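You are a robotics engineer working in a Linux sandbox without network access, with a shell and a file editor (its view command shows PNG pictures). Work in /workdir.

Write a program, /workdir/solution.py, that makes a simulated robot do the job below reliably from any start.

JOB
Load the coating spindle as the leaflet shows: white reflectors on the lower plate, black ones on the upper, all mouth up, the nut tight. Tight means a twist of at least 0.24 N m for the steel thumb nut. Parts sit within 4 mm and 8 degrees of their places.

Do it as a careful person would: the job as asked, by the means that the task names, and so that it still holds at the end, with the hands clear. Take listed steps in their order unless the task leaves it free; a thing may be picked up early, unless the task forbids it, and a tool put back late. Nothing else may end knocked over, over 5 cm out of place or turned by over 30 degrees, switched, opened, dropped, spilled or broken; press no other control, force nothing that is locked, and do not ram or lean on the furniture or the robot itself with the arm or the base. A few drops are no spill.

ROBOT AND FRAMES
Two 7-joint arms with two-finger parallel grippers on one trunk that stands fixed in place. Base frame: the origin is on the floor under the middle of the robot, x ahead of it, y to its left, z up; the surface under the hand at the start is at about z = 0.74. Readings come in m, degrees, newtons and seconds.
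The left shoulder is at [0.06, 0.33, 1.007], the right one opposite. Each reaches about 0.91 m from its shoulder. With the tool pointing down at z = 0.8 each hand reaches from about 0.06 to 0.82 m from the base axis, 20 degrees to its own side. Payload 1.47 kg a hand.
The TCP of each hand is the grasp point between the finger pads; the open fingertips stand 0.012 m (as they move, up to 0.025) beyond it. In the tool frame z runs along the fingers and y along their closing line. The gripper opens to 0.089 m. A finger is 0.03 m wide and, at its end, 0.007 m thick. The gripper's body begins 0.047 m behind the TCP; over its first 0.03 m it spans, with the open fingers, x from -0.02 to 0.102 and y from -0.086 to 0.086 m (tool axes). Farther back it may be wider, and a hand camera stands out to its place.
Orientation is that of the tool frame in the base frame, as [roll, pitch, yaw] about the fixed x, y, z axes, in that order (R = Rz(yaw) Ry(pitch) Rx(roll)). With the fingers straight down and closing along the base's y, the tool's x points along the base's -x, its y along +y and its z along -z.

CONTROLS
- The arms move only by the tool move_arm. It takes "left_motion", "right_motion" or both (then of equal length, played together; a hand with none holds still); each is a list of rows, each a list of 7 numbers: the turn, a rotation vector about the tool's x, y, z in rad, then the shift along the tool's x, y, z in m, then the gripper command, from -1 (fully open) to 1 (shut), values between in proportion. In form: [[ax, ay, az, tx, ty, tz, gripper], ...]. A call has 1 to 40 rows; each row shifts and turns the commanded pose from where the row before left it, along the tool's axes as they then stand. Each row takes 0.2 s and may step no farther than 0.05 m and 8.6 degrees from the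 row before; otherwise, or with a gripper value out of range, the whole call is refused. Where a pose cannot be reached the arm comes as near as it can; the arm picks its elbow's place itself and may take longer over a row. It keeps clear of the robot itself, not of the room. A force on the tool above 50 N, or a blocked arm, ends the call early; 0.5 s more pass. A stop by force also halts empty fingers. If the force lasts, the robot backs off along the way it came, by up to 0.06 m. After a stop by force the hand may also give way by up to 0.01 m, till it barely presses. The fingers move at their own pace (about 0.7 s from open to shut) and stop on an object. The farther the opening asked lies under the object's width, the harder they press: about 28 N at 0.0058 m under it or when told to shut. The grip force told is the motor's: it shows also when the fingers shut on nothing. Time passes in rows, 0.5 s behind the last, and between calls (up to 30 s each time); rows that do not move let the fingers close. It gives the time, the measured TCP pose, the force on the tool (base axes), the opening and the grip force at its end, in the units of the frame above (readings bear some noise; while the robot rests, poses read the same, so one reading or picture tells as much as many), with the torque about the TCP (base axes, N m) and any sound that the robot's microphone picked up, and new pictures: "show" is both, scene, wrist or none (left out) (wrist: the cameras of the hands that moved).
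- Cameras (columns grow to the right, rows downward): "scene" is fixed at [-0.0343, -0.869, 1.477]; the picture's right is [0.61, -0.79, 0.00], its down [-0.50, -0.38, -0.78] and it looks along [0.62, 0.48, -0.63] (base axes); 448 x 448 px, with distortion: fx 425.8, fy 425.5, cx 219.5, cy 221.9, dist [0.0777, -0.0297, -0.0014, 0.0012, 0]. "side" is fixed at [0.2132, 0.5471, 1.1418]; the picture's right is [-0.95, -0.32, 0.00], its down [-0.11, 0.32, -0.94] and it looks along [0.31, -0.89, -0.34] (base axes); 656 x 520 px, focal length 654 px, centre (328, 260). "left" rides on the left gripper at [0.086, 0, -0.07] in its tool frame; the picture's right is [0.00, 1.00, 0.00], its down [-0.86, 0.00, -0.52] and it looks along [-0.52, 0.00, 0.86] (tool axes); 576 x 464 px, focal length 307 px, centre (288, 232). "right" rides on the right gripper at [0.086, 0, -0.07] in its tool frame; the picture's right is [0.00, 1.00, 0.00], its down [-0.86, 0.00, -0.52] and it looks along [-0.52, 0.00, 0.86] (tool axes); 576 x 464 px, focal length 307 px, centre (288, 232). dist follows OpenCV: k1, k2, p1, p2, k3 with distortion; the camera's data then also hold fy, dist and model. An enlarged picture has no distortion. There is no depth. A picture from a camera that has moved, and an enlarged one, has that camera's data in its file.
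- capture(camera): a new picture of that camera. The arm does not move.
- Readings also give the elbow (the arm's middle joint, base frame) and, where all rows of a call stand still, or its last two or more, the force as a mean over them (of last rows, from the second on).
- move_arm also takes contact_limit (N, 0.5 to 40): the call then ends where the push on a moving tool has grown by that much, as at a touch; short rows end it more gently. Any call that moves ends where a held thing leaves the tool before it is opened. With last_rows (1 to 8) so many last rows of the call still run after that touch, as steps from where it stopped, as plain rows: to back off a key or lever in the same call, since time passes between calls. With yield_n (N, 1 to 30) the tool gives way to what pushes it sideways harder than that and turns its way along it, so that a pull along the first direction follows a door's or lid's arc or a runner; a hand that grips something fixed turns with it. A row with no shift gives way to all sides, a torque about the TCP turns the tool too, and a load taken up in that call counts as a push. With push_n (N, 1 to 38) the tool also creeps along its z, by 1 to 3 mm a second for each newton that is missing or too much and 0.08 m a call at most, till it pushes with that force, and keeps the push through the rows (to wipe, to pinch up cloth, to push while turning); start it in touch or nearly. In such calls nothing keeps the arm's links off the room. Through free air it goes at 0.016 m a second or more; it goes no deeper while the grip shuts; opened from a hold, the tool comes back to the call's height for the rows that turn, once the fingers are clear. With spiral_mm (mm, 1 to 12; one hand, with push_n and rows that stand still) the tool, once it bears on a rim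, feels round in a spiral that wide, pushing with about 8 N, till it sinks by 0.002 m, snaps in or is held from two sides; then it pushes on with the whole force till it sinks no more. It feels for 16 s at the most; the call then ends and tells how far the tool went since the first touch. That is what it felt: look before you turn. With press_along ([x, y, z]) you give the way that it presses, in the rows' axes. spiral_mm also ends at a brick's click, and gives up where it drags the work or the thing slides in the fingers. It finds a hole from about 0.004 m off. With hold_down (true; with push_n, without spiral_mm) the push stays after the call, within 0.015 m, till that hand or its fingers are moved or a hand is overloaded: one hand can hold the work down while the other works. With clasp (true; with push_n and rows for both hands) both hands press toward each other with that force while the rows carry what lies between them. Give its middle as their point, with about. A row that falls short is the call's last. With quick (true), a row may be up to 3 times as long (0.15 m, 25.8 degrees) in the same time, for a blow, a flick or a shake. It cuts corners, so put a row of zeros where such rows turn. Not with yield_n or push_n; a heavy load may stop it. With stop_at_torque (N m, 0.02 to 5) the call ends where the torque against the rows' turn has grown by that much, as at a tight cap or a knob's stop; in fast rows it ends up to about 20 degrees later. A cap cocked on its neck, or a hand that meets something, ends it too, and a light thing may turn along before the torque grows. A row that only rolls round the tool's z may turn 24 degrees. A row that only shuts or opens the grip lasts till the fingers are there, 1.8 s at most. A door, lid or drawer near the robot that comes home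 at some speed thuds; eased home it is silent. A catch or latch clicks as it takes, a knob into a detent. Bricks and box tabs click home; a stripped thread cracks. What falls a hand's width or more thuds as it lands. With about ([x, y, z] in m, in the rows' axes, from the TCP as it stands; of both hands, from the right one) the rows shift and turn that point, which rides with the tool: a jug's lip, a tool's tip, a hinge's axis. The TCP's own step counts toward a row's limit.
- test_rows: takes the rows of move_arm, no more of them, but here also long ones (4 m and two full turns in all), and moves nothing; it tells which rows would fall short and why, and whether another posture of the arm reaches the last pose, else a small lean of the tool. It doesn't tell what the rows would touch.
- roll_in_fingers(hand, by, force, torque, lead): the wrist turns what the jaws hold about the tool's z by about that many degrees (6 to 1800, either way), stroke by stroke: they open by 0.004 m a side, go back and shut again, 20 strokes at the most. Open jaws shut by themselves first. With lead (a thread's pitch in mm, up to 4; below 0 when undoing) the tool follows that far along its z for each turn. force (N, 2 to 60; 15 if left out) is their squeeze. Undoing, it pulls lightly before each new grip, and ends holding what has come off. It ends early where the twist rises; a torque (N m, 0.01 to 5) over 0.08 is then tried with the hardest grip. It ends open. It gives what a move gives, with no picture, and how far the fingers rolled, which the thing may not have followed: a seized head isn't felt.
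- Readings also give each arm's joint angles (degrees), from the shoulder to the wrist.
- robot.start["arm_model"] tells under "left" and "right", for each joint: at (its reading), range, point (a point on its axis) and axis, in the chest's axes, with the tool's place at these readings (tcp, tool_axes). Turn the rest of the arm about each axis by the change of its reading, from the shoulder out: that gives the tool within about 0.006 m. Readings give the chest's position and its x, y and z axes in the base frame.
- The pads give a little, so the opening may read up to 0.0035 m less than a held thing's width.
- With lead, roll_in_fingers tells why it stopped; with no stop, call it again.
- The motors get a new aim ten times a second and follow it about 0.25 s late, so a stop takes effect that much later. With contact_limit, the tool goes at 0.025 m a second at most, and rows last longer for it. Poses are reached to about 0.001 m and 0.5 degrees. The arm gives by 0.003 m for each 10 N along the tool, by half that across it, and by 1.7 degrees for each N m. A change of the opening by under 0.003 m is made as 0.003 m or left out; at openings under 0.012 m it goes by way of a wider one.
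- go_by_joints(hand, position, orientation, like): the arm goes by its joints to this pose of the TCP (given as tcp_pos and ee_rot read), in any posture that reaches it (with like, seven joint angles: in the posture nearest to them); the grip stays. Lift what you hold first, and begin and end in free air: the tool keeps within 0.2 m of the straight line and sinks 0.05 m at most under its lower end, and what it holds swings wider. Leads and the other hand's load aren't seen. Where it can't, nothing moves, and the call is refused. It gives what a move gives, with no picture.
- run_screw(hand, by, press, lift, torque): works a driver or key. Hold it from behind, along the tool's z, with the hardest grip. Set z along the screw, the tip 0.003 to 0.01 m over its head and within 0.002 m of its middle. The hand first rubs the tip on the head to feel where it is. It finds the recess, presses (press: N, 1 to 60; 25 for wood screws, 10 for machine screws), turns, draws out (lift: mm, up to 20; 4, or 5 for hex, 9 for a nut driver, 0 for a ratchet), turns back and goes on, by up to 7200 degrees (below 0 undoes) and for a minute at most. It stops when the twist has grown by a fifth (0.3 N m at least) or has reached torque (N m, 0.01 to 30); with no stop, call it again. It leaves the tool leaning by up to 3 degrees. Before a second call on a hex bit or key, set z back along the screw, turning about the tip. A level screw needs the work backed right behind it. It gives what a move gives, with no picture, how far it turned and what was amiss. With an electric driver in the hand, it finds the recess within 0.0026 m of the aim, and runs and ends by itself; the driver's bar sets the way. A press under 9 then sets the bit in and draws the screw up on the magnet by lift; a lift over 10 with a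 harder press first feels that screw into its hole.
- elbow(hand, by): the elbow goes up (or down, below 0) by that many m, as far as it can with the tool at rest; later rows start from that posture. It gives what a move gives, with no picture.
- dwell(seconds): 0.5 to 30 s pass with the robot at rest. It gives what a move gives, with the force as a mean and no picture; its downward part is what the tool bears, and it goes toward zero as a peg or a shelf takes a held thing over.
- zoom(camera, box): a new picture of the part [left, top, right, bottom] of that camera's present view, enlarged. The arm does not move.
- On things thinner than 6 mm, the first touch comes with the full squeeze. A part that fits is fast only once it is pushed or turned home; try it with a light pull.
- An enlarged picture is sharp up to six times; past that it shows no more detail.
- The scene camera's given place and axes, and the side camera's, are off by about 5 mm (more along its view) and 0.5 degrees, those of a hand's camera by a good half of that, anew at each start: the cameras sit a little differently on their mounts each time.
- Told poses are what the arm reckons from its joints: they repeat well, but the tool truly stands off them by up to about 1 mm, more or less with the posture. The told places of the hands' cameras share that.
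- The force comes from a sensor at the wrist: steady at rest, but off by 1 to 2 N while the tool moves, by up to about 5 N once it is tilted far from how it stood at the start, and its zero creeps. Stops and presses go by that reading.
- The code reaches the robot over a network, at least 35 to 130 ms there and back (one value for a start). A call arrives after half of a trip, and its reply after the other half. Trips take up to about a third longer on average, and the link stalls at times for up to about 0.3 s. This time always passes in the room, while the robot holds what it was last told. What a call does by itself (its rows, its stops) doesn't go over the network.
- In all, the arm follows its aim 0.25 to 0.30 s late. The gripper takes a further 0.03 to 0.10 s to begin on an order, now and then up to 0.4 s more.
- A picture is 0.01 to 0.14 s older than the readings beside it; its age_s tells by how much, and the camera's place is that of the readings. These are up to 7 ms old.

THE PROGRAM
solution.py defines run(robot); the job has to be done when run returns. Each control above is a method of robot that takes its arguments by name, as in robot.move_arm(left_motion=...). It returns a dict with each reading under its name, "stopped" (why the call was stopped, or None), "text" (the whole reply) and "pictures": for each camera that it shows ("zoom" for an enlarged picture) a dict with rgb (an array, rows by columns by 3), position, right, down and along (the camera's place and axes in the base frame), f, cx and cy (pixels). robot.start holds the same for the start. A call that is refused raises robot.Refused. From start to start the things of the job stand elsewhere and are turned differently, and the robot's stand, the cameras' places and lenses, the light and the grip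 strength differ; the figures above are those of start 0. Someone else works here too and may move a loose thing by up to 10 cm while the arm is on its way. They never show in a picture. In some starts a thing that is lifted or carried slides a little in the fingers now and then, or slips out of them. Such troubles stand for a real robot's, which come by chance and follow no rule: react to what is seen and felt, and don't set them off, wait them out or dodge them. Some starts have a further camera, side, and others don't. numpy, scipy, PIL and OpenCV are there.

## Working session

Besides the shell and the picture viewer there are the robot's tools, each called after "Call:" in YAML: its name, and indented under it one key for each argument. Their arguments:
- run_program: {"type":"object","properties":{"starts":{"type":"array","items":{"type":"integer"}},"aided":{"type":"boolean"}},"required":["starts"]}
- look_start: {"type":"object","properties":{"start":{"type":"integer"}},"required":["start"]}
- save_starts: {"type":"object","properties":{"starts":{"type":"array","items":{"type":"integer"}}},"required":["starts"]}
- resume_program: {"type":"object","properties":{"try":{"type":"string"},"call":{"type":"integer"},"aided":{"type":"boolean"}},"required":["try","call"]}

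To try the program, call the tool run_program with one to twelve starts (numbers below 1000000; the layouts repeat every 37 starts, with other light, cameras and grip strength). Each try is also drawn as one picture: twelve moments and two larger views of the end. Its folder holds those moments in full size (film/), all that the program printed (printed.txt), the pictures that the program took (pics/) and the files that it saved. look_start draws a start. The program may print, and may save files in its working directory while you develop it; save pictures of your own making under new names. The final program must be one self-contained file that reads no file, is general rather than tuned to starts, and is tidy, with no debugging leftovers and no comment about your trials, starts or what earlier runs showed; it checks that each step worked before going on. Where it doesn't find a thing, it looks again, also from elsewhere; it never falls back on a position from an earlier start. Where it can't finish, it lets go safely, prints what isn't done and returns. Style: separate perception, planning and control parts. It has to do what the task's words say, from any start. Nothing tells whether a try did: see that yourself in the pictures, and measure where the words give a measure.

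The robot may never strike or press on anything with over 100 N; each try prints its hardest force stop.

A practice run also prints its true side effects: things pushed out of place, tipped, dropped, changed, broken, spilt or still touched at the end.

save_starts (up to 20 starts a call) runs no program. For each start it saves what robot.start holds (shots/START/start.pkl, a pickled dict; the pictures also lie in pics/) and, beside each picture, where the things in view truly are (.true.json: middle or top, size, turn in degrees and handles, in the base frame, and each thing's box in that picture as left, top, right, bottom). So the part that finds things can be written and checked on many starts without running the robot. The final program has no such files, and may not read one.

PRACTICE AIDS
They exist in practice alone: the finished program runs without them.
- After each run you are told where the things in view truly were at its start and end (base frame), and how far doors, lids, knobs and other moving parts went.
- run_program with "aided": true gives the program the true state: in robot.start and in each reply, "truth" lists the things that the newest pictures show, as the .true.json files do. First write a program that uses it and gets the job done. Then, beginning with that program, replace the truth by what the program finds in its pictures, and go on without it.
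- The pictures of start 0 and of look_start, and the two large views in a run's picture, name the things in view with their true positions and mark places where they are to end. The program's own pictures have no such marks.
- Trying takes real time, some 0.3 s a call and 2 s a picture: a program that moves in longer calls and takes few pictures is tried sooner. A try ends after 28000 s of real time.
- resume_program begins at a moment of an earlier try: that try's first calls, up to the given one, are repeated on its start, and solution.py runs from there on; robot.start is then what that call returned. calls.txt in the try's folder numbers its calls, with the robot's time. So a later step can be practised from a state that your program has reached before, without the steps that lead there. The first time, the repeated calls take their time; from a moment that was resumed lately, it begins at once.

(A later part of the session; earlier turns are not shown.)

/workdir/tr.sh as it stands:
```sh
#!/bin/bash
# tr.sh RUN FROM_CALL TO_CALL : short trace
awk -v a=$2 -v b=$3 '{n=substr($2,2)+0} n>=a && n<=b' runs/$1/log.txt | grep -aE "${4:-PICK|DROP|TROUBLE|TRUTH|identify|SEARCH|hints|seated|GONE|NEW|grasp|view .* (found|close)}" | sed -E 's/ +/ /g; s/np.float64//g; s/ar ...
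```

```bash
cd /workdir; for n in $(grep -a 'sits askew' runs/028_start69/log.txt | awk '{print substr($2,2)}'); do ./tr.sh 028_start69 $((n-8)) $((n+25)) 'PICK|TROUBLE|TRUTH|held \[|grasp|identify'; echo; done; n=$(grep -a 'left the fingers' runs/028_start48/log.txt | awk '{print substr($2,2)}');  ./tr.sh 028_start48 $((n-5)) $((n+85)) 'PICK|TROUBLE|TRUTH|held \[|grasp|identify|SEARCH'; echo;  n=$(grep -a 'left the fingers' runs/028_start51/log.txt | awk '{print substr($2,2)}');  ./tr.sh 028_start51 $((n-5)) $((n+5)) 'PICK|TROUBLE|TRUTH|held \[|grasp|identify|SEARCH'
```

```text
 109.4 #55 grasp brass spacer w 23.90 27.30 [1.7, 0.0, 0.5]
 110.7 #56 TRUTH brass spacer [ 728. -262. 803.] yaw 3.00 tilt 0 
 112.3 #57 TRUTH brass spacer [ 644. -322. 919.] yaw -1.00 tilt 0 
 113.2 #58 TRUTH brass spacer [ 610. -340. 922.] yaw -3.00 tilt 0 
 114.1 #59 TRUTH brass spacer [ 610. -340. 917.] yaw -3.00 tilt 0 
 114.1 #60 held [ 1.76 -0.11 -1.44 -0.12 0.44 -0.08] world [ 0.57 -0.26 2.18 -0.37 -0.27 0. ] 0.72 108
 114.1 #60 TROUBLE the brass spacer sits askew in the fingers
 116.6 #62 TRUTH brass spacer [ 622. -366. 920.] yaw 7.00 tilt 1 
 120.2 #63 TRUTH brass spacer [ 652. -511. 803.] yaw 52.00 tilt 5 
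 121.1 #64 TRUTH brass spacer [ 653. -511. 787.] yaw 52.00 tilt 4 
 123.3 #65 TRUTH brass spacer [ 653. -511. 752.] yaw 52.00 tilt 4 
 148.4 #82 identify [ 652.35 -511.57 751. ] ('brass spacer', ([ 654.55, -513.04, 752.86]), 1, 130, (0.65))
 148.4 #82 PICK brass spacer [ 654.15 -513.63 740. ] lean 0.00 [-15. 44. 0.] [-10. 44. 0.] loads True 8.67

 646.4 #419 TRUTH steel thumb nut [ 611. -340. 901.] yaw -32.00 tilt 0 
 647.6 #420 TRUTH steel thumb nut [ 611. -340. 895.] yaw -32.00 tilt 2 
 650.8 #423 TRUTH steel thumb nut [ 601. -340. 917.] yaw -32.00 tilt 2 
 651.6 #424 TRUTH steel thumb nut [ 602. -340. 912.] yaw -32.00 tilt 2 
 651.6 #425 held [-0.05 -0.13 -0.44 0.07 -1.85 0. ] world [-0.05 0.13 0.44 0.06 1.85 -0. ] 0.54 78
 651.6 #426 TROUBLE the thumb nut sits askew in the fingers
 654.5 #428 TRUTH steel thumb nut [ 522. -286. 882.] yaw -26.00 tilt 2 
 655.6 #429 TRUTH steel thumb nut [ 463. -258. 801.] yaw -22.00 tilt 2 
 656.5 #430 TRUTH steel thumb nut [ 463. -259. 784.] yaw -22.00 tilt 2 
 659.0 #431 TRUTH steel thumb nut [ 463. -259. 747.] yaw -22.00 tilt 2 
 672.7 #441 identify [ 463.72 -258.82 747. ] ('thumb nut', ([ 464.81, -259.32, 747.79]), 1, -146, (0.66))
 672.7 #441 PICK thumb nut [ 464.51 -259.25 740. ] lean 0.00 [10. -0. 0.] [ 0. -0. 0.] loads True 5.51
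 684.5 #447 grasp thumb nut w 31.90 27.20 [0.1, 0.5, -0.7]
 687.1 #449 TRUTH steel thumb nut [ 514. -280. 878.] yaw -26.00 tilt 0 
 688.6 #450 TRUTH steel thumb nut [ 599. -331. 918.] yaw -32.00 tilt 0 

 414.1 #298 grasp shield disc w 25.70 27.50 [0.0, 0.3, 0.6]
 415.6 #299 TROUBLE the shield disc has left the fingers
 425.6 #306 SEARCH ['shield disc']
 465.5 #322 identify [535.26 -17.7 747. ] ('shield disc', ([536.38, -16.06, 747.64]), 160, 34, (0.62))
 465.5 #322 PICK lot ring [643.3 -88.17 740. ] lean 0.00 [25. -0. 0.] [15. -0. 0.] loads False 0.03
 477.0 #328 grasp lot ring w 33.50 27.10 [0.3, 0.1, 0.8]
 478.2 #329 TRUTH lot ring [643. -88. 798.] yaw -118.00 tilt 0 
 479.1 #330 TRUTH lot ring [ 656. -156. 798.] yaw -128.00 tilt 0 
 479.9 #331 TRUTH lot ring [ 656. -158. 783.] yaw -128.00 tilt 0 
 482.1 #332 TRUTH lot ring [ 657. -159. 745.] yaw -128.00 tilt 0 
 524.5 #353 TROUBLE the part that is needed can't be taken
 547.6 #365 identify [536.38 -16.06 747.64] ('shield disc', ([534.47, -17.43, 747.27]), 1, 154, (0.61))
 547.6 #365 PICK shield disc [534.61 -17.54 740. ] lean 0.00 [35. -0. 0.] [-10. -0. 0.] loads True 5.53
 557.8 #371 grasp shield disc w 25.70 26.80 [0.4, 0.2, 0.7]
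 559.0 #372 TRUTH shield disc [534. -19. 801.] yaw -95.00 tilt 0 
 560.6 #373 TRUTH shield disc [ 619. -384. 919.] yaw -134.00 tilt 0 
 561.6 #374 TRUTH shield disc [ 610. -440. 918.] yaw -140.00 tilt 0 
 562.4 #375 TRUTH shield disc [ 610. -441. 913.] yaw -140.00 tilt 0 
 562.4 #376 held [-0.5 0.76 0.25 -0.33 -0.07 -0. ] world [-0.62 -0.66 -0.26 -0.31 0.13 0. ] 0.60 123
 564.1 #378 TRUTH shield disc [ 611. -440. 902.] yaw -140.00 tilt 0 
 568.2 #381 TRUTH shield disc [ 611. -440. 861.] yaw -141.00 tilt 0 
 570.6 #384 PICK lot ring [ 656.49 -158.57 740. ] lean 0.00 [15. -0. 0.] [-10. -0. 0.] loads True 5.52

 376.3 #241 grasp black r. w 51.70 17.00 [-0.4, -0.1, -0.2]
 377.6 #242 TRUTH black r. [ 535. -615. 809.] yaw -90.00 tilt 0 
 379.3 #243 TRUTH black r. [ 816. -527. 756.] yaw -37.00 tilt 180 
 379.3 #243 TROUBLE the black r. has left the fingers
```

```bash
cd /workdir && ls && wc -l src/*.py && cat build.sh
```

```text
X0.pkl
X1.pkl
__pycache__
body.py
build.sh
devlib.py
dig.py
dv.py
geo.py
geo2.py
geo3.py
kin.py
lay.py
lg.sh
m.png
m1.png
meas.py
mont.py
nr.pkl
ov.py
p.py
p1.txt
p2.txt
pics
runs
shots
solution.py
src
src_v1
src_v2
src_v3
src_v4
start0
sub.py
t_25.py
t_elb.py
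t_fits.py
t_marg.py
t_mark.py
t_n.py
t_nr.py
t_nut.py
t_plan.py
t_ps.py
t_r.py
t_res.py
t_s.py
t_s2.py
t_s3.py
t_spot.py
t_survey.py
t_top.py
t_up.py
t_view.py
t_w.py
tr.sh
x_drop.py
x_exp.py
    59 src/a2_shapes.py
   269 src/a3_parts.py
    91 src/a_geometry.py
   309 src/b2_spot.py
   123 src/b3_stray.py
   116 src/b_view.py
    53 src/c_kin.py
   432 src/d_plan.py
   205 src/e2_lookout.py
   220 src/e_arm.py
   235 src/f_job.py
    51 src/z_debug.py
  2163 total
#!/bin/bash
cd /workdir
F="src/a_geometry.py src/a2_shapes.py src/a3_parts.py src/b_view.py src/b2_spot.py src/b3_stray.py src/c_kin.py src/d_plan.py src/e_arm.py src/e2_lookout.py src/f_job.py"
if [ "$1" = final ]; then cat $F | grep -v '#DBG' > solution.py; else cat $F src/z_debug.py $1 > solution.py; fi
python3 -m py_compile solution.py && wc -l solution.py
```

```bash
cd /workdir && cat src/f_job.py
```

```text
TABLE_HEIGHT = 0.74
TIGHT = 0.24
PATIENCE = 40  # so many steps in a row may leave the load as it was


class Job:
    """Loads the spindle one transfer at a time, each planned from what was last seen."""

    def __init__(self, robot):
        self.arm, self.idle_arm = Arm(robot, "right"), Arm(robot, "left")
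        self.scene = Scene(TABLE_HEIGHT)
        self.lookout = Lookout(self.arm, self.scene)
        self.patience, self.vain_searches = PATIENCE, 0
        self.surveyed = self.inspected = self.tight = False

    def park_idle_arm(self):
        self.idle_arm.rise(0.05)
        self.idle_arm.move(Frame(np.array([0.35, 0.5, 1.15]), self.idle_arm.pose.R), step=0.045)

    def pick(self, move):
        """Takes the part; one that stands upright is given a last look from close by."""
        arm, scene, part, kind, way = self.arm, self.scene, move.part, move.part.kind, way_up(move.pick)
        dbg("PICK", kind.name, part.pose.p * 1000, "lean", part.pose.lean, np.array(attitude(move.pick.R)), np.array(attitude(move.place.R)), "loads", bool(move.seat), move.cost) #DBG
        scene.failed_grips.append(move.pick)
        arm.open_in_free_air(scene, move.width + CLEARANCE)
        arm.travel(scene, move.pick.shifted(HOVER * way))
        if part in scene.strays():
            grip, part.sure = move.pick, False
        else:
            grip = move.pick.shifted(self.lookout.last_look(part))
        if not arm.planner.has_room(scene.changed(without=[part]), grip, move.width):
            raise Trouble(f"the hand has no room at the {kind.name}")
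        (arm.settle if kind is NUT else arm.move)(grip.shifted((scene.unseen + 3 * MM) * way))
        try:
            if not arm.descend(grip.p[2], way=way):
                raise Trouble(f"the fingers met something on their way down to the {kind.name}")
            arm.grasp(part, move.width)
        except Trouble:
            part.sure = False
            arm.move(grip.shifted(HOVER * way))
            raise
        scene.failed_grips.pop()
        scene.remove(part)

    def line_up(self, move, sighted):
        """Brings the held part to just over its peg or the shaft; gives the tool's pose with the part seated.

        With sighted, it first looks past the part to measure where that peg or the shaft's tip stands.
        """
        arm, scene, kind, seat = self.arm, self.scene, move.part.kind, move.seat
        mark, target = (PEG, seat) if kind.shape is REFLECTOR else (TIP, scene.spindle.pose)
        depth = target.p[2] + mark.height - seat.p[2]
        entry = holding_pose(kind, arm.in_hand, seat, move.place).shifted(depth * UP)
        stand = arm.planner.sighting_pose(scene, arm.camera, entry, mark, target) if sighted else None
        dbg("   stand", rel(stand, entry)[:3] if stand else None) #DBG
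        arm.travel(scene, stand or entry.shifted(0.015 * UP))
        self.lookout.measure_hold()
        if stand:
            view = arm.zoom(target.p + mark.height * UP, 0.014)
            fit = fit_mark(view, mark, target)
            dbg_view(view, "mark", [(mark, fit.pose, (0, 0, 255))]) #DBG
            dbg("   mark", rel(fit.pose, target), fit.score, fit.seen) #DBG
            if fit.score > 0.45 and fit.seen > 24:
                seat = seat.shifted((fit.pose.p - target.p) * [1, 1, 0])
        goal = holding_pose(kind, arm.in_hand, seat, arm.pose)
        off_centre = kind is NUT and (np.hypot(*arm.in_hand.p[:2]) > 2 * MM or arm.in_hand.lean < 178)
        if off_centre or not arm.planner.has_room(scene, goal, kind.width):
            raise Trouble(f"the {kind.name} sits askew in the fingers")
        over = goal.shifted((depth + 3 * MM) * UP)
        arm.move(Frame(np.r_[over.p[:2], max(arm.pose.p[2], over.p[2] + 8 * MM)], over.R), step=0.02)
        arm.settle(over)
        return goal

    def load(self, move):
        """Slides the held part onto its seat, lets go, and checks that it sits there; the nut is started instead."""
        arm, kind = self.arm, move.part.kind
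        for attempt in range(3):
            goal = self.line_up(move, sighted=attempt > 0 or kind.shape is REFLECTOR)
            height = goal.p[2] + (THREAD_START if kind is NUT else 0)
            if arm.descend(height, beyond=2 * MM):
                break
            if attempt:
                arm.feel_for_hole()
                if arm.descend(height, beyond=2 * MM):
                    break
        else:
            raise Trouble(f"the {kind.name} doesn't go down to its seat")
        if kind is NUT:
            self.scene.loaded.append(Part(NUT, move.seat.shifted(THREAD_START * UP)))
            arm.roll(720, 1.5 * TIGHT)
            return
        arm.release()
        arm.rise(HOVER)
        seated = find_seated(arm.look(), kind, move.seat)
        if not seated:
            self.surveyed = bool(self.scene.loaded)
            raise Trouble(f"the {kind.name} isn't seen on its seat")
        self.scene.loaded.append(seated)

    def put_down(self, move):
        """Lowers the held part to the table and lets go."""
        arm, scene, kind = self.arm, self.scene, move.part.kind
        pose = move.place @ arm.in_hand
        arm.travel(scene, move.place.shifted((scene.unseen + 4 * MM) * UP))
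        arm.descend(move.place.p[2], beyond=1.5 * MM)
        if arm.pose.p[2] > move.place.p[2] + 12 * MM:
            scene.blocked.append(pose.p)
            raise Trouble(f"something is in the way of putting the {kind.name} down")
        if scene.stands_on_table(pose):
            pose = Frame(np.r_[pose.p[:2], scene.table], turn("z", pose.yaw))
        scene.loose.append(Part(kind, pose, sure=move.part.sure))
        arm.release()

    def carry(self, move):
        """Makes the transfer; where the planner has found none, looks the table over afresh."""
        if move is None:
            self.patience -= 8
            self.lookout.look_over(SURVEY)
            for part in self.scene.strays():
                part.sure = False
            raise Trouble("the part that is needed can't be taken")
        self.pick(move)
        (self.load if move.seat else self.put_down)(move)
        self.inspected = bool(move.seat) and len(self.scene.open_tier()) < len(PEGS)

    def free_hand(self):
        """Puts down what the hand still holds after a setback."""
        move = self.arm.planner.way_out(self.scene, self.arm.hand())
        if move is None:
            raise Trouble(f"there is no place to put the {self.arm.kind.name} down")
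        self.put_down(move)

    def straddle_nut(self):
        """Sets the open fingers round the nut on the thread; gives how high over its seat it stands."""
        arm, scene, nut = self.arm, self.scene, self.scene.loaded[-1]
        _, (seat,) = scene.changed(without=[nut]).open_seats()
        if nut.distance(arm.pose.p) > 5 * MM:
            arm.open_in_free_air(scene, NUT.opening)
            arm.travel(scene, grip_pose(NUT, nut.pose.p, bearing(seat.p - arm.kinematics.shoulder), 0).shifted(0.02 * UP))
        gap = self.lookout.measure_nut(nut, seat)
        arm.settle(grip_pose(NUT, nut.pose.p, attitude(arm.pose.R)[0], 0))
        return gap

    def tighten(self):
        """Runs the nut farther down its thread; once it is seated, measures the twist that it withstands."""
        arm = self.arm
        self.straddle_nut()
        if not arm.roll(1800, 1.5 * TIGHT):
            return
        if self.straddle_nut() > 1.5 * MM:
            raise Trouble("the nut has stopped short of its seat")
        arm.grasp(self.scene.loaded[-1], NUT.width)
        try:
            twist = arm.twist(1.3 * TIGHT)
        finally:
            arm.release()
        self.tight = twist > 1.1 * TIGHT
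        print(f"The nut withstands a twist of {twist:.2f} N m.")

    def search(self):
        """Looks for the missing parts; after a search in vain, a fainter likeness will do."""
        if not self.lookout.search(0.37 if self.vain_searches else 0.42):
            self.vain_searches += 1
            self.patience -= 6

    def step(self):
        """Does the one thing that is to be done next."""
        scene, planner = self.scene, self.arm.planner
        dbg_state(self) #DBG
        if not scene.missing():
            self.vain_searches = 0
        if not self.surveyed:
            self.lookout.survey()
            self.surveyed = True
        elif self.arm.kind:
            self.free_hand()
        elif len(scene.loaded) == len(STEPS):
            self.tighten()
        elif scene.top_plate() and not self.inspected:
            self.lookout.inspect_tier()
            self.inspected = True
        elif unsure := [part for part in scene.loose if not part.sure]:
            self.lookout.make_sure(unsure[0])
        elif scene.missing() and self.vain_searches < 2:
            self.search()
        elif scene.strays():
            self.carry(planner.tidy_up(scene))
        elif not any(part.kind is scene.open_seats()[0] for part in scene.loose):
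            self.search()
        else:
            self.carry(planner.next_move(scene))

    def withdraw(self):
        """Leaves the hand empty and clear of the work."""
        arm = self.arm
        if arm.kind:
            with suppress(Trouble):
                self.free_hand()
        if arm.kind:
            with suppress(Trouble):
                arm.descend(self.scene.table)
            with suppress(Trouble):
                arm.release()
        with suppress(Trouble):
            arm.rise(HOVER)
        with suppress(Trouble):
            arm.travel(self.scene, Frame(np.array([0.42, -0.45, self.scene.table + 0.3]), tool_axes(0, 0)))

    def run(self):
        """Works on till the nut is tight, or till many steps in a row have brought the load no farther."""
        with suppress(Trouble):
            self.park_idle_arm()
        most_loaded = 0
        while not self.tight and self.patience > 0:
            self.patience -= 1
            try:
                self.step()
            except Trouble as trouble:
                print(f"Setback: {trouble}.")
                self.inspected = False
                dbg("TROUBLE", trouble) #DBG
            if len(self.scene.loaded) > most_loaded:
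                most_loaded, self.patience = len(self.scene.loaded), PATIENCE
        self.withdraw()
        if self.tight:
            print("The spindle is loaded and the nut is tight.")
        else:
            left = [f"load a {kind.name}" for kind, _ in STEPS[len(self.scene.loaded):]]
            print("Not done:", ", ".join(left + ["tighten the nut"]))


def run(robot):
    Job(robot).run()
```

```bash
cd /workdir && cat src/a_geometry.py src/a2_shapes.py src/a3_parts.py
```

```text
"""Load the coating spindle in the order of its leaflet.

The file has four parts: geometry (frames and the shapes of the parts), perception, planning, and
control (the arm's moves and the job itself). Lengths are in metres and angles in degrees, except
that the shapes are written in millimetres and joint vectors are in radians.
"""
from contextlib import suppress
from copy import copy
from dataclasses import dataclass, field, replace
from functools import lru_cache
from itertools import chain, islice, product

import cv2
import numpy as np
from scipy.optimize import least_squares
from scipy.spatial.transform import Rotation

# ======================================================================================== geometry

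MM = 1e-3
UP = np.array([0.0, 0.0, 1.0])


def turn(axis, degrees):
    return Rotation.from_euler(axis, degrees, degrees=True).as_matrix()


def wrap(degrees, period=360.0):
    return (degrees + period / 2) % period - period / 2


def bearing(vector):
    return float(np.degrees(np.arctan2(vector[1], vector[0])))


def toward(degrees):
    angle = np.radians(degrees)
    return np.stack([np.cos(angle), np.sin(angle), 0 * angle], -1)


@dataclass(frozen=True)
class Frame:
    """A place p and an orientation R."""
    p: np.ndarray
    R: np.ndarray = field(default_factory=lambda: np.eye(3))

    def __matmul__(self, other):
        return Frame(self.apply(other.p), self.R @ other.R)

    def apply(self, points):
        return np.asarray(points) @ self.R.T + self.p

    def local(self, points):
        return (np.asarray(points) - self.p) @ self.R

    def inverse(self):
        return Frame(-self.R.T @ self.p, self.R.T)

    def shifted(self, by):
        return Frame(self.p + by, self.R)

    def nudged(self, step):
        """Shifted by step[:3] and turned about its own origin by the rotation vector step[3:]."""
        return Frame(self.p + step[:3], Rotation.from_rotvec(step[3:6]).as_matrix() @ self.R)

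    @property
    def lean(self):
        return float(np.degrees(np.arccos(np.clip(self.R[2, 2], -1, 1))))

    @property
    def yaw(self):
        return bearing(self.R[:, 0])


ORIGIN = Frame(np.zeros(3))


def angle_between(a, b):
    return float(np.degrees(np.arccos(np.clip((np.trace(a.R @ b.R.T) - 1) / 2, -1, 1))))


def tool_axes(heading, tilt, roll=0.0):
    """The tool with its camera toward heading, and its fingers tilted that way from straight down."""
    angles = np.stack(np.broadcast_arrays(180.0 + roll, -np.asarray(tilt), heading), -1)
    return Rotation.from_euler("xyz", angles, degrees=True).as_matrix()


def attitude(R):
    """The heading, the tilt and the roll of the tool."""
    roll, pitch, heading = Rotation.from_matrix(R).as_euler("xyz", degrees=True)
    return heading, -pitch, wrap(roll - 180)

def circle(radius, z, centre=(0.0, 0.0)):
    """Points and tangents of a level circle."""
    angle = np.linspace(0, 2 * np.pi, int(np.clip(radius * 3, 24, 96)), endpoint=False)
    out = np.c_[np.cos(angle), np.sin(angle), 0 * angle]
    return np.array([*centre, z]) + radius * out, np.cross(UP, out)


def segment(a, b, count=8):
    """Points and tangents of a straight edge, without its ends."""
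    a, b = np.array(a, float), np.array(b, float)
    return a + np.linspace(0.12, 0.88, count)[:, None] * (b - a), np.tile((b - a) / np.linalg.norm(b - a), (count, 1))


def square(side, z):
    corners = [(x * side / 2, y * side / 2, z) for x, y in ((1, 1), (-1, 1), (-1, -1), (1, -1))]
    return [segment(corners[i - 1], corners[i]) for i in range(4)]


class Shape:
    """A turned part: its half section (radius, height), the edges that show in pictures, and its smooth walls."""
    GRID = 10

    def __init__(self, section, edges, walls=()):
        self.section, self.walls = np.array(section) * MM, np.array(walls).reshape(-1, 2, 2) * MM
        self.radius, self.height = self.section.max(0)
        self.middle = self.height / 2 * UP
        self.points = np.vstack([points for points, _ in edges]) * MM
        self.tangents = np.vstack([tangents for _, tangents in edges])
        cells = np.round(np.array(section) * self.GRID).astype(np.int32)
        solid = cv2.fillPoly(np.zeros(cells.max(0)[::-1] + 3, np.uint8), [cells], 1)
        self.solid = cv2.erode(solid, np.ones((3, 3), np.uint8)).astype(bool)

    def edges(self, eye):
        """Points and tangents of the edges and of the walls' outlines that show, all in the part's own frame."""
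        edges = [(self.points, self.tangents)]
        for (r0, z0), (r1, z1) in self.walls:
            grazing = (r0 + (eye[2] - z0) * (r1 - r0) / (z1 - z0)) / (np.hypot(*eye[:2]) + 1e-9)
            for side in (-1, 1) if abs(grazing) < 0.95 else ():
                out = toward(bearing(eye) + side * np.degrees(np.arccos(grazing)))
                edges.append(segment(r0 * out + z0 * UP, r1 * out + z1 * UP, int((z1 - z0) / (2 * MM)) + 1))
        points, tangents = (np.vstack(each) for each in zip(*edges))
        shown = ~self.hides(points, eye)
        return points[shown], tangents[shown]

    def depth(self, lean):
        """How far the part reaches below its origin when it leans that much."""
        lean = np.radians(np.asarray(lean))[..., None]
        return (self.section[:, 0] * np.abs(np.sin(lean)) - self.section[:, 1] * np.cos(lean)).max(-1)

    def hides(self, points, eye):
        """Which of the points the part hides from the eye, all in the part's own frame."""
        rays = (eye - points) / np.linalg.norm(eye - points, axis=1, keepdims=True)
        steps = np.r_[np.geomspace(0.5, 4, 8), np.arange(5.5, 160, 1.5)]
        along = (points[:, None] / MM + steps[:, None] * rays[:, None]) * self.GRID
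        r = np.minimum(np.hypot(along[..., 0], along[..., 1]).round().astype(int), self.solid.shape[1] - 1)
        z = np.clip(along[..., 2].round().astype(int), -1, self.solid.shape[0] - 1)
        return self.solid[z, r].any(1)


PEGS = np.array([(40, 40, 13), (40, -40, 13), (-40, 40, 13), (-40, -40, 13)]) * MM
PEG_EDGES = [circle(r, z, peg[:2] / MM) for peg in PEGS for r, z in ((7, 22), (8.5, 20.5))]
SPINDLE_SECTION = [(0, 0), (62, 0), (62, 14), (60, 16), (5, 16), (5, 105.5), (4, 112), (4, 149.6), (3, 151), (0, 151)]
TIP = Shape(SPINDLE_SECTION, [circle(3, 151), circle(4, 149.6)])
SHAFT = Shape(SPINDLE_SECTION, [circle(3, 151), circle(4, 149.6), *square(10.1, 105.5)])
PEG = Shape([(0, 0), (8.5, 0), (8.5, 7.5), (7, 9), (0, 9)], [circle(7, 9), circle(8.5, 7.5), circle(8.5, 0.1)])
REFLECTOR = Shape([(9, 0), (11.3, 0), (11.8, 0.8), (11.8, 6.5), (19.5, 15), (25.9, 25.2), (25.9, 32.6), (25.4, 33),
                   (23.4, 33), (22.6, 26), (9, 6.9)],
                  [circle(25.8, 32.8), circle(23.4, 33), circle(25.9, 25.2), circle(9, 6.9), circle(9, 0.7),
                   circle(11.8, 0.7)],
                  [((11.8, 0.8), (11.8, 6.5)), ((11.8, 6.5), (19.5, 15)), ((19.5, 15), (25.9, 25.2)),
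                   ((25.9, 25.2), (25.9, 32.6))])
PLATE_SECTION = [(0, 0), (13, 0), (13, 10), (74, 10), (74, 13), (13, 13), (13, 27), (0, 27)]
ROUND_PLATE = Shape(PLATE_SECTION, [circle(74, 13), circle(13, 27), circle(74, 10), circle(13, 0)])
CLEARANCE = 14 * MM  # how much wider than a part the fingers open to stand clear of it


@dataclass(frozen=True, eq=False)
class Kind:
    """A kind of part; its frame has the origin in the middle of its foot and z up. In millimetres."""
    name: str
    count: int
    shape: Shape
    outline: tuple  # radius and height of the circle by which it is spotted
    columns: tuple  # (x, y, radius, top) of upright cylinders that enclose it
    band: tuple = ()  # width, lower and upper end of the wall by which it is held
    grip: tuple = ()  # when it stands upright: lowest height of the fingertips, how far over that they cross its axis
    rests: tuple = ()  # the leans in which it comes to rest, each with the slant from which it falls into that lean

    @property
    def width(self):
        return self.band[0] * MM

    @property
    def opening(self):
        return self.width + CLEARANCE

    @property
    def pinch(self):
        return (self.band[1] + self.band[2]) / 2 * MM * UP

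    @property
    def round_shape(self):
        """Its shape without what changes as it turns about its axis."""
        return ROUND_PLATE if self is PLATE else self.shape

    @property
    def reversible(self):
        return self in (SPACER, RING)


SPINDLE = Kind("spindle", 1, Shape(SPINDLE_SECTION, [circle(62, 14), circle(60, 16), circle(62, 0)]),
               outline=(61.5, 14.5), columns=((0, 0, 62, 16), (0, 0, 7.2, 108), (0, 0, 4, 151)))
PLATE = Kind("tier plate", 2, Shape(PLATE_SECTION, [circle(74, 13), circle(13, 27), *square(10.9, 27), *PEG_EDGES]),
             outline=(74, 13), columns=((0, 0, 74, 13), (0, 0, 13, 27), *((*peg[:2] / MM, 8.5, 22) for peg in PEGS)),
             band=(26, 13, 27), grip=(14.7, 3), rests=((0, 6),))
SPACER = Kind("brass spacer", 2,
              Shape([(7.7, 1), (8.7, 0), (11.4, 0), (12, 0.6), (12, 21.4), (11.4, 22), (8.7, 22), (7.7, 21)],
                    [circle(12, 21.4), circle(8.7, 22), circle(7.7, 21), circle(12, 0.6), circle(8.7, 0)],
                    [((12, 0.6), (12, 21.4))]),
              outline=(12, 21.4), columns=((0, 0, 12, 22),),
              band=(24, 1, 21), grip=(4, 4), rests=((0, 22), (90, 20)))
WHITE = Kind("white reflector", 4, REFLECTOR, outline=(25.8, 32.8), columns=((0, 0, 26, 33),),
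             band=(52, 25, 33), grip=(12, 12), rests=((0, 10), (60, 46), (180, 20)))
BLACK = replace(WHITE, name="black reflector")
SHIELD = Kind("shield disc", 1,
              Shape([(4.4, 0), (45, 0), (45, 1.6), (44.6, 2), (13, 2), (13, 13.4), (12.4, 14), (4.4, 14)],
                    [circle(45, 1.6), circle(12.7, 13.7), circle(4.4, 14), circle(4.4, 0)]),
              outline=(45, 1.6), columns=((0, 0, 45, 2), (0, 0, 13, 14)),
              band=(26, 2, 13.5), grip=(3.4, 2.5), rests=((0, 15), (180, 5)))
RING = Kind("lot ring", 1,
            Shape([(4.5, 1), (5.5, 0), (16.5, 0), (17, 0.5), (17, 9.5), (16.5, 10), (5.5, 10), (4.5, 9)],
                  [circle(17, 9.5), circle(5.5, 10), circle(4.5, 9), circle(17, 0.5), circle(5.5, 0)],
                  [((17, 0.5), (17, 9.5))]),
            outline=(17, 9.5), columns=((0, 0, 17, 10),),
            band=(34, 0.5, 9.5), grip=(1.5, 2), rests=((0, 40), (90, 8)))
NUT = Kind("thumb nut", 1,
           Shape([(4.15, 0.9), (5.3, 0), (9.6, 0), (9.6, 4), (15.5, 4), (15.5, 14), (4.15, 14)],
                 [circle(15.4, 13.8), circle(4.15, 14), circle(15.4, 4.1), circle(9.6, 0.2), circle(4.4, 0.6)],
                 [((15.5, 4), (15.5, 14)), ((9.6, 0), (9.6, 4))]),
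           outline=(15.4, 13.8), columns=((0, 0, 16, 14),),
           band=(31.5, 4, 14), grip=(3.5, 2.5), rests=((0, 32), (90, 12), (180, 30)))
KINDS = (SPINDLE, PLATE, SPACER, WHITE, BLACK, SHIELD, RING, NUT)

# The leaflet's steps: each part, and the height of its foot on the spindle in millimetres.
STEPS = [(PLATE, 16), (SPACER, 43), *[(WHITE, 29)] * 4, (PLATE, 65), (SPACER, 92), *[(BLACK, 78)] * 4,
         (SHIELD, 114), (RING, 128), (NUT, 138)]
THREAD_PITCH = 1.25  # in millimetres
THREAD_START = 8.5 * MM  # how high over its seat the nut stands when it meets the thread


@dataclass(eq=False)
class Part:
    kind: Kind
    pose: Frame
    score: float = 1.0
    sightings: list = field(default_factory=list)
    sure: bool = False  # whether it is known which way up it lies

    @property
    def middle(self):
        return self.pose.apply(self.kind.shape.middle)

    def distance(self, point):
        return float(np.linalg.norm((self.middle - point)[:2]))

    def overlaps(self, other):
        return self.distance(other.middle) < self.kind.shape.radius + other.kind.shape.radius - 8 * MM

    def columns(self):
        """(x, y, radius, top) in the base frame."""
        if self.pose.lean > 5:
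            points = self.pose.apply(self.kind.shape.points)
            return np.array([[*self.middle[:2], np.hypot(*(points - self.middle).T[:2]).max(), points[:, 2].max()]])
        local = np.array(self.kind.columns, float) * MM
        tops = self.pose.apply(local[:, [0, 1, 3]])
        return np.c_[tops[:, :2], local[:, 2], tops[:, 2]]

    def hides(self, points, eye):
        return self.kind.shape.hides(self.pose.local(points), self.pose.local(eye))


FULL_OPENING = 0.0887


def fingertip(opening):
    """How far the fingertips stand beyond the TCP; they swing on links."""
    return (np.sqrt(55 ** 2 - (opening / MM / 2 - 8.9) ** 2) - 30) * MM


def hand_boxes(opening):
    """Boxes (lowest corner, highest corner) that enclose the hand, in the tool frame; fingers first."""
    half, tip = opening / MM / 2, fingertip(opening) / MM
    knuckle_y, knuckle_z = 56 + 0.7 * half, -38 - 0.66 * half
    finger = [((-15.5, half, tip - 46), (15.5, half + 7, tip)),
              ((-9, half, tip - 50), (9, half + 14, tip - 10)),
              ((-15, min(half, 13), tip - 72), (15, half + 22, tip - 39)),
              ((-9, half, knuckle_z - 22), (9, knuckle_y, knuckle_z + 12))]
    fingers = finger + [((a[0], -b[1], a[2]), (b[0], -a[1], b[2])) for a, b in finger]
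    body = [((-24, -50, -62), (24, 50, -47)), ((-29, -52, -90), (29, 52, -62)), ((-38, -50, -200), (38, 50, -90))]
    fittings = [((-57, -18, -122), (-29, 18, -80)), ((71, -17, -97), (103, 17, -59)), ((38, -7, -135), (80, 7, -96))]
    return np.array(fingers + body + fittings) * MM


@dataclass
class Hand:
    """The hand at one moment, with what it holds."""
    pose: Frame
    opening: float
    held: Part = None

    def hides(self, points, eye):
        boxes = hand_boxes(self.opening)[:8]
        start, rays = self.pose.local(eye), self.pose.local(points) - self.pose.local(eye)
        rays = np.where(np.abs(rays) < 1e-9, 1e-9, rays)[:, None]
        low, high = (boxes[:, 0] - 1.5 * MM - start) / rays, (boxes[:, 1] + 1.5 * MM - start) / rays
        enter, leave = np.minimum(low, high).max(2), np.maximum(low, high).min(2)
        hidden = ((enter < leave) & (enter < 1) & (leave > 0)).any(1)
        return hidden | self.held.hides(points, eye) if self.held else hidden


LEAFLET_WIDTH, LEAFLET_DEPTH, LEAFLET_HEIGHT, LEAFLET_SLOPE = 0.436, 0.2, 0.27, np.tan(np.radians(59))
ROOM_BEHIND, ROOM_RIGHT, ROOM_LEFT = 0.37, 0.59, 0.7  # from the spindle to the walls and to the next bench


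class Scene:
    """What stands on the table. All of it counts as solid from its top down to the table."""

    def __init__(self, table):
        self.table = table
        self.unseen = SHAFT.height  # how high things may stand that aren't known yet
        self.leaflet = None
        self.spindle = None
        self.loaded = []
        self.loose = []
        self.blocked = []  # places of the table where a part couldn't be put down
        self.failed_grips = []

    def changed(self, without=(), loaded=()):
        other = copy(self)
        other.loose = [part for part in self.loose if part not in without]
        other.loaded = [part for part in self.loaded if part not in without] + list(loaded)
        return other

    def remove(self, part):
        (self.loose if part in self.loose else self.loaded).remove(part)

    def stands_on_table(self, pose):
        return pose.lean < 5 and pose.p[2] < self.table + 4 * MM

    def strays(self):
        """The loose parts that lie tipped over, or on other things."""
        return [part for part in self.loose if not self.stands_on_table(part.pose)]

    def open_seats(self):
        """The kind of part that the leaflet asks for next, and the poses in which it may sit."""
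        kind, height = STEPS[len(self.loaded)]
        if kind.shape is not REFLECTOR:
            return kind, [self.spindle.pose.shifted(height * MM * UP)]
        pegs = self.top_plate().pose.apply(PEGS)
        return kind, [Frame(peg) for peg in pegs if all(part.distance(peg) > 0.02 for part in self.open_tier())]

    def seat_under(self, part):
        """The open seat on which the part sits, or on whose thread; None if there is none."""
        kind, seats = self.open_seats()
        highest = 2.5 * MM + (THREAD_START if kind is NUT else 0)
        for seat in seats if part.kind is kind and part.pose.lean < 5 else ():
            if part.distance(seat.p) < 3 * MM and -3 * MM < part.pose.p[2] - seat.p[2] < highest:
                return seat
        return None

    def top_plate(self):
        """The loaded plate that nothing covers yet, or None."""
        wide = [part for part in self.loaded if part.kind in (PLATE, SHIELD)]
        return wide[-1] if wide and wide[-1].kind is PLATE else None

    def open_tier(self):
        """The seated reflectors that nothing covers yet."""
        return [part for part in self.loaded if part.kind.shape is REFLECTOR and part.kind is self.loaded[-1].kind]

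    def count(self, kind):
        return sum(part.kind is kind for part in self.loose + self.loaded)

    def missing(self):
        """The kinds of which fewer parts are known than the leaflet asks for."""
        return [kind for kind in KINDS[1:] if self.count(kind) < kind.count]

    def fixtures(self):
        return [self.spindle] + self.loaded if self.spindle else []

    def parts(self):
        return self.fixtures() + self.loose

    def ground(self, points, margin, parts=None):
        """The height of what stands under each point or within the margin beside it."""
        x, y = points[..., 0].astype(np.float32), points[..., 1].astype(np.float32)
        height = np.zeros_like(x)
        if self.leaflet:
            u, v = np.moveaxis(self.leaflet.local(points)[..., :2], -1, 0)
            over = (u > -margin) & (u < LEAFLET_DEPTH + margin) & (np.abs(v) < LEAFLET_WIDTH / 2 + margin)
            height[over] = self.table + np.minimum((u[over] + margin / 2) * LEAFLET_SLOPE, LEAFLET_HEIGHT)
        if self.spindle:
            u, v = x - self.spindle.pose.p[0], y - self.spindle.pose.p[1]
            height[(u > ROOM_BEHIND - margin) | (v < margin - ROOM_RIGHT) | (v > ROOM_LEFT - margin)] = self.table + 1
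        low, high = np.array([x.min(), y.min()]) - margin, np.array([x.max(), y.max()]) + margin
        for part in self.parts() if parts is None else parts:
            if part.distance(np.r_[np.clip(part.middle[:2], low, high), 0]) < 1.4 * part.kind.shape.radius:
                for cx, cy, radius, top in part.columns().astype(np.float32):
                    over = (x - cx) ** 2 + (y - cy) ** 2 < (radius + margin) ** 2
                    height[over] = np.maximum(height[over], top)
        return height

    def lift(self, points, margin):
        """By how much each set of points has to rise to clear all things by the margin (below 0: it does)."""
        return (self.ground(points, margin) + margin - points[..., 2]).max(-1)

    def lift_over_all(self, points, margin):
        """The same, also counting things that may stand anywhere unseen."""
        return np.maximum(self.lift(points, margin), self.table + self.unseen + margin - points[..., 2].min(-1))

    def is_free(self, place):
        """Whether neither the spindle nor the leaflet stands there."""
        return self.ground(place[None], 0.0, self.fixtures()[:1])[0] == 0

    def hides(self, points, eye, parts=None, margin=0.0):
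        """Which points the leaflet or the parts hide from the eye; unless told, the spindle and its load."""
        rays = points[:, None] + np.linspace(0.01, 0.8, 40)[:, None] ** 1.5 * (eye - points)[:, None]
        return (self.ground(rays, margin, parts or self.fixtures()) > rays[..., 2]).any(1)
```

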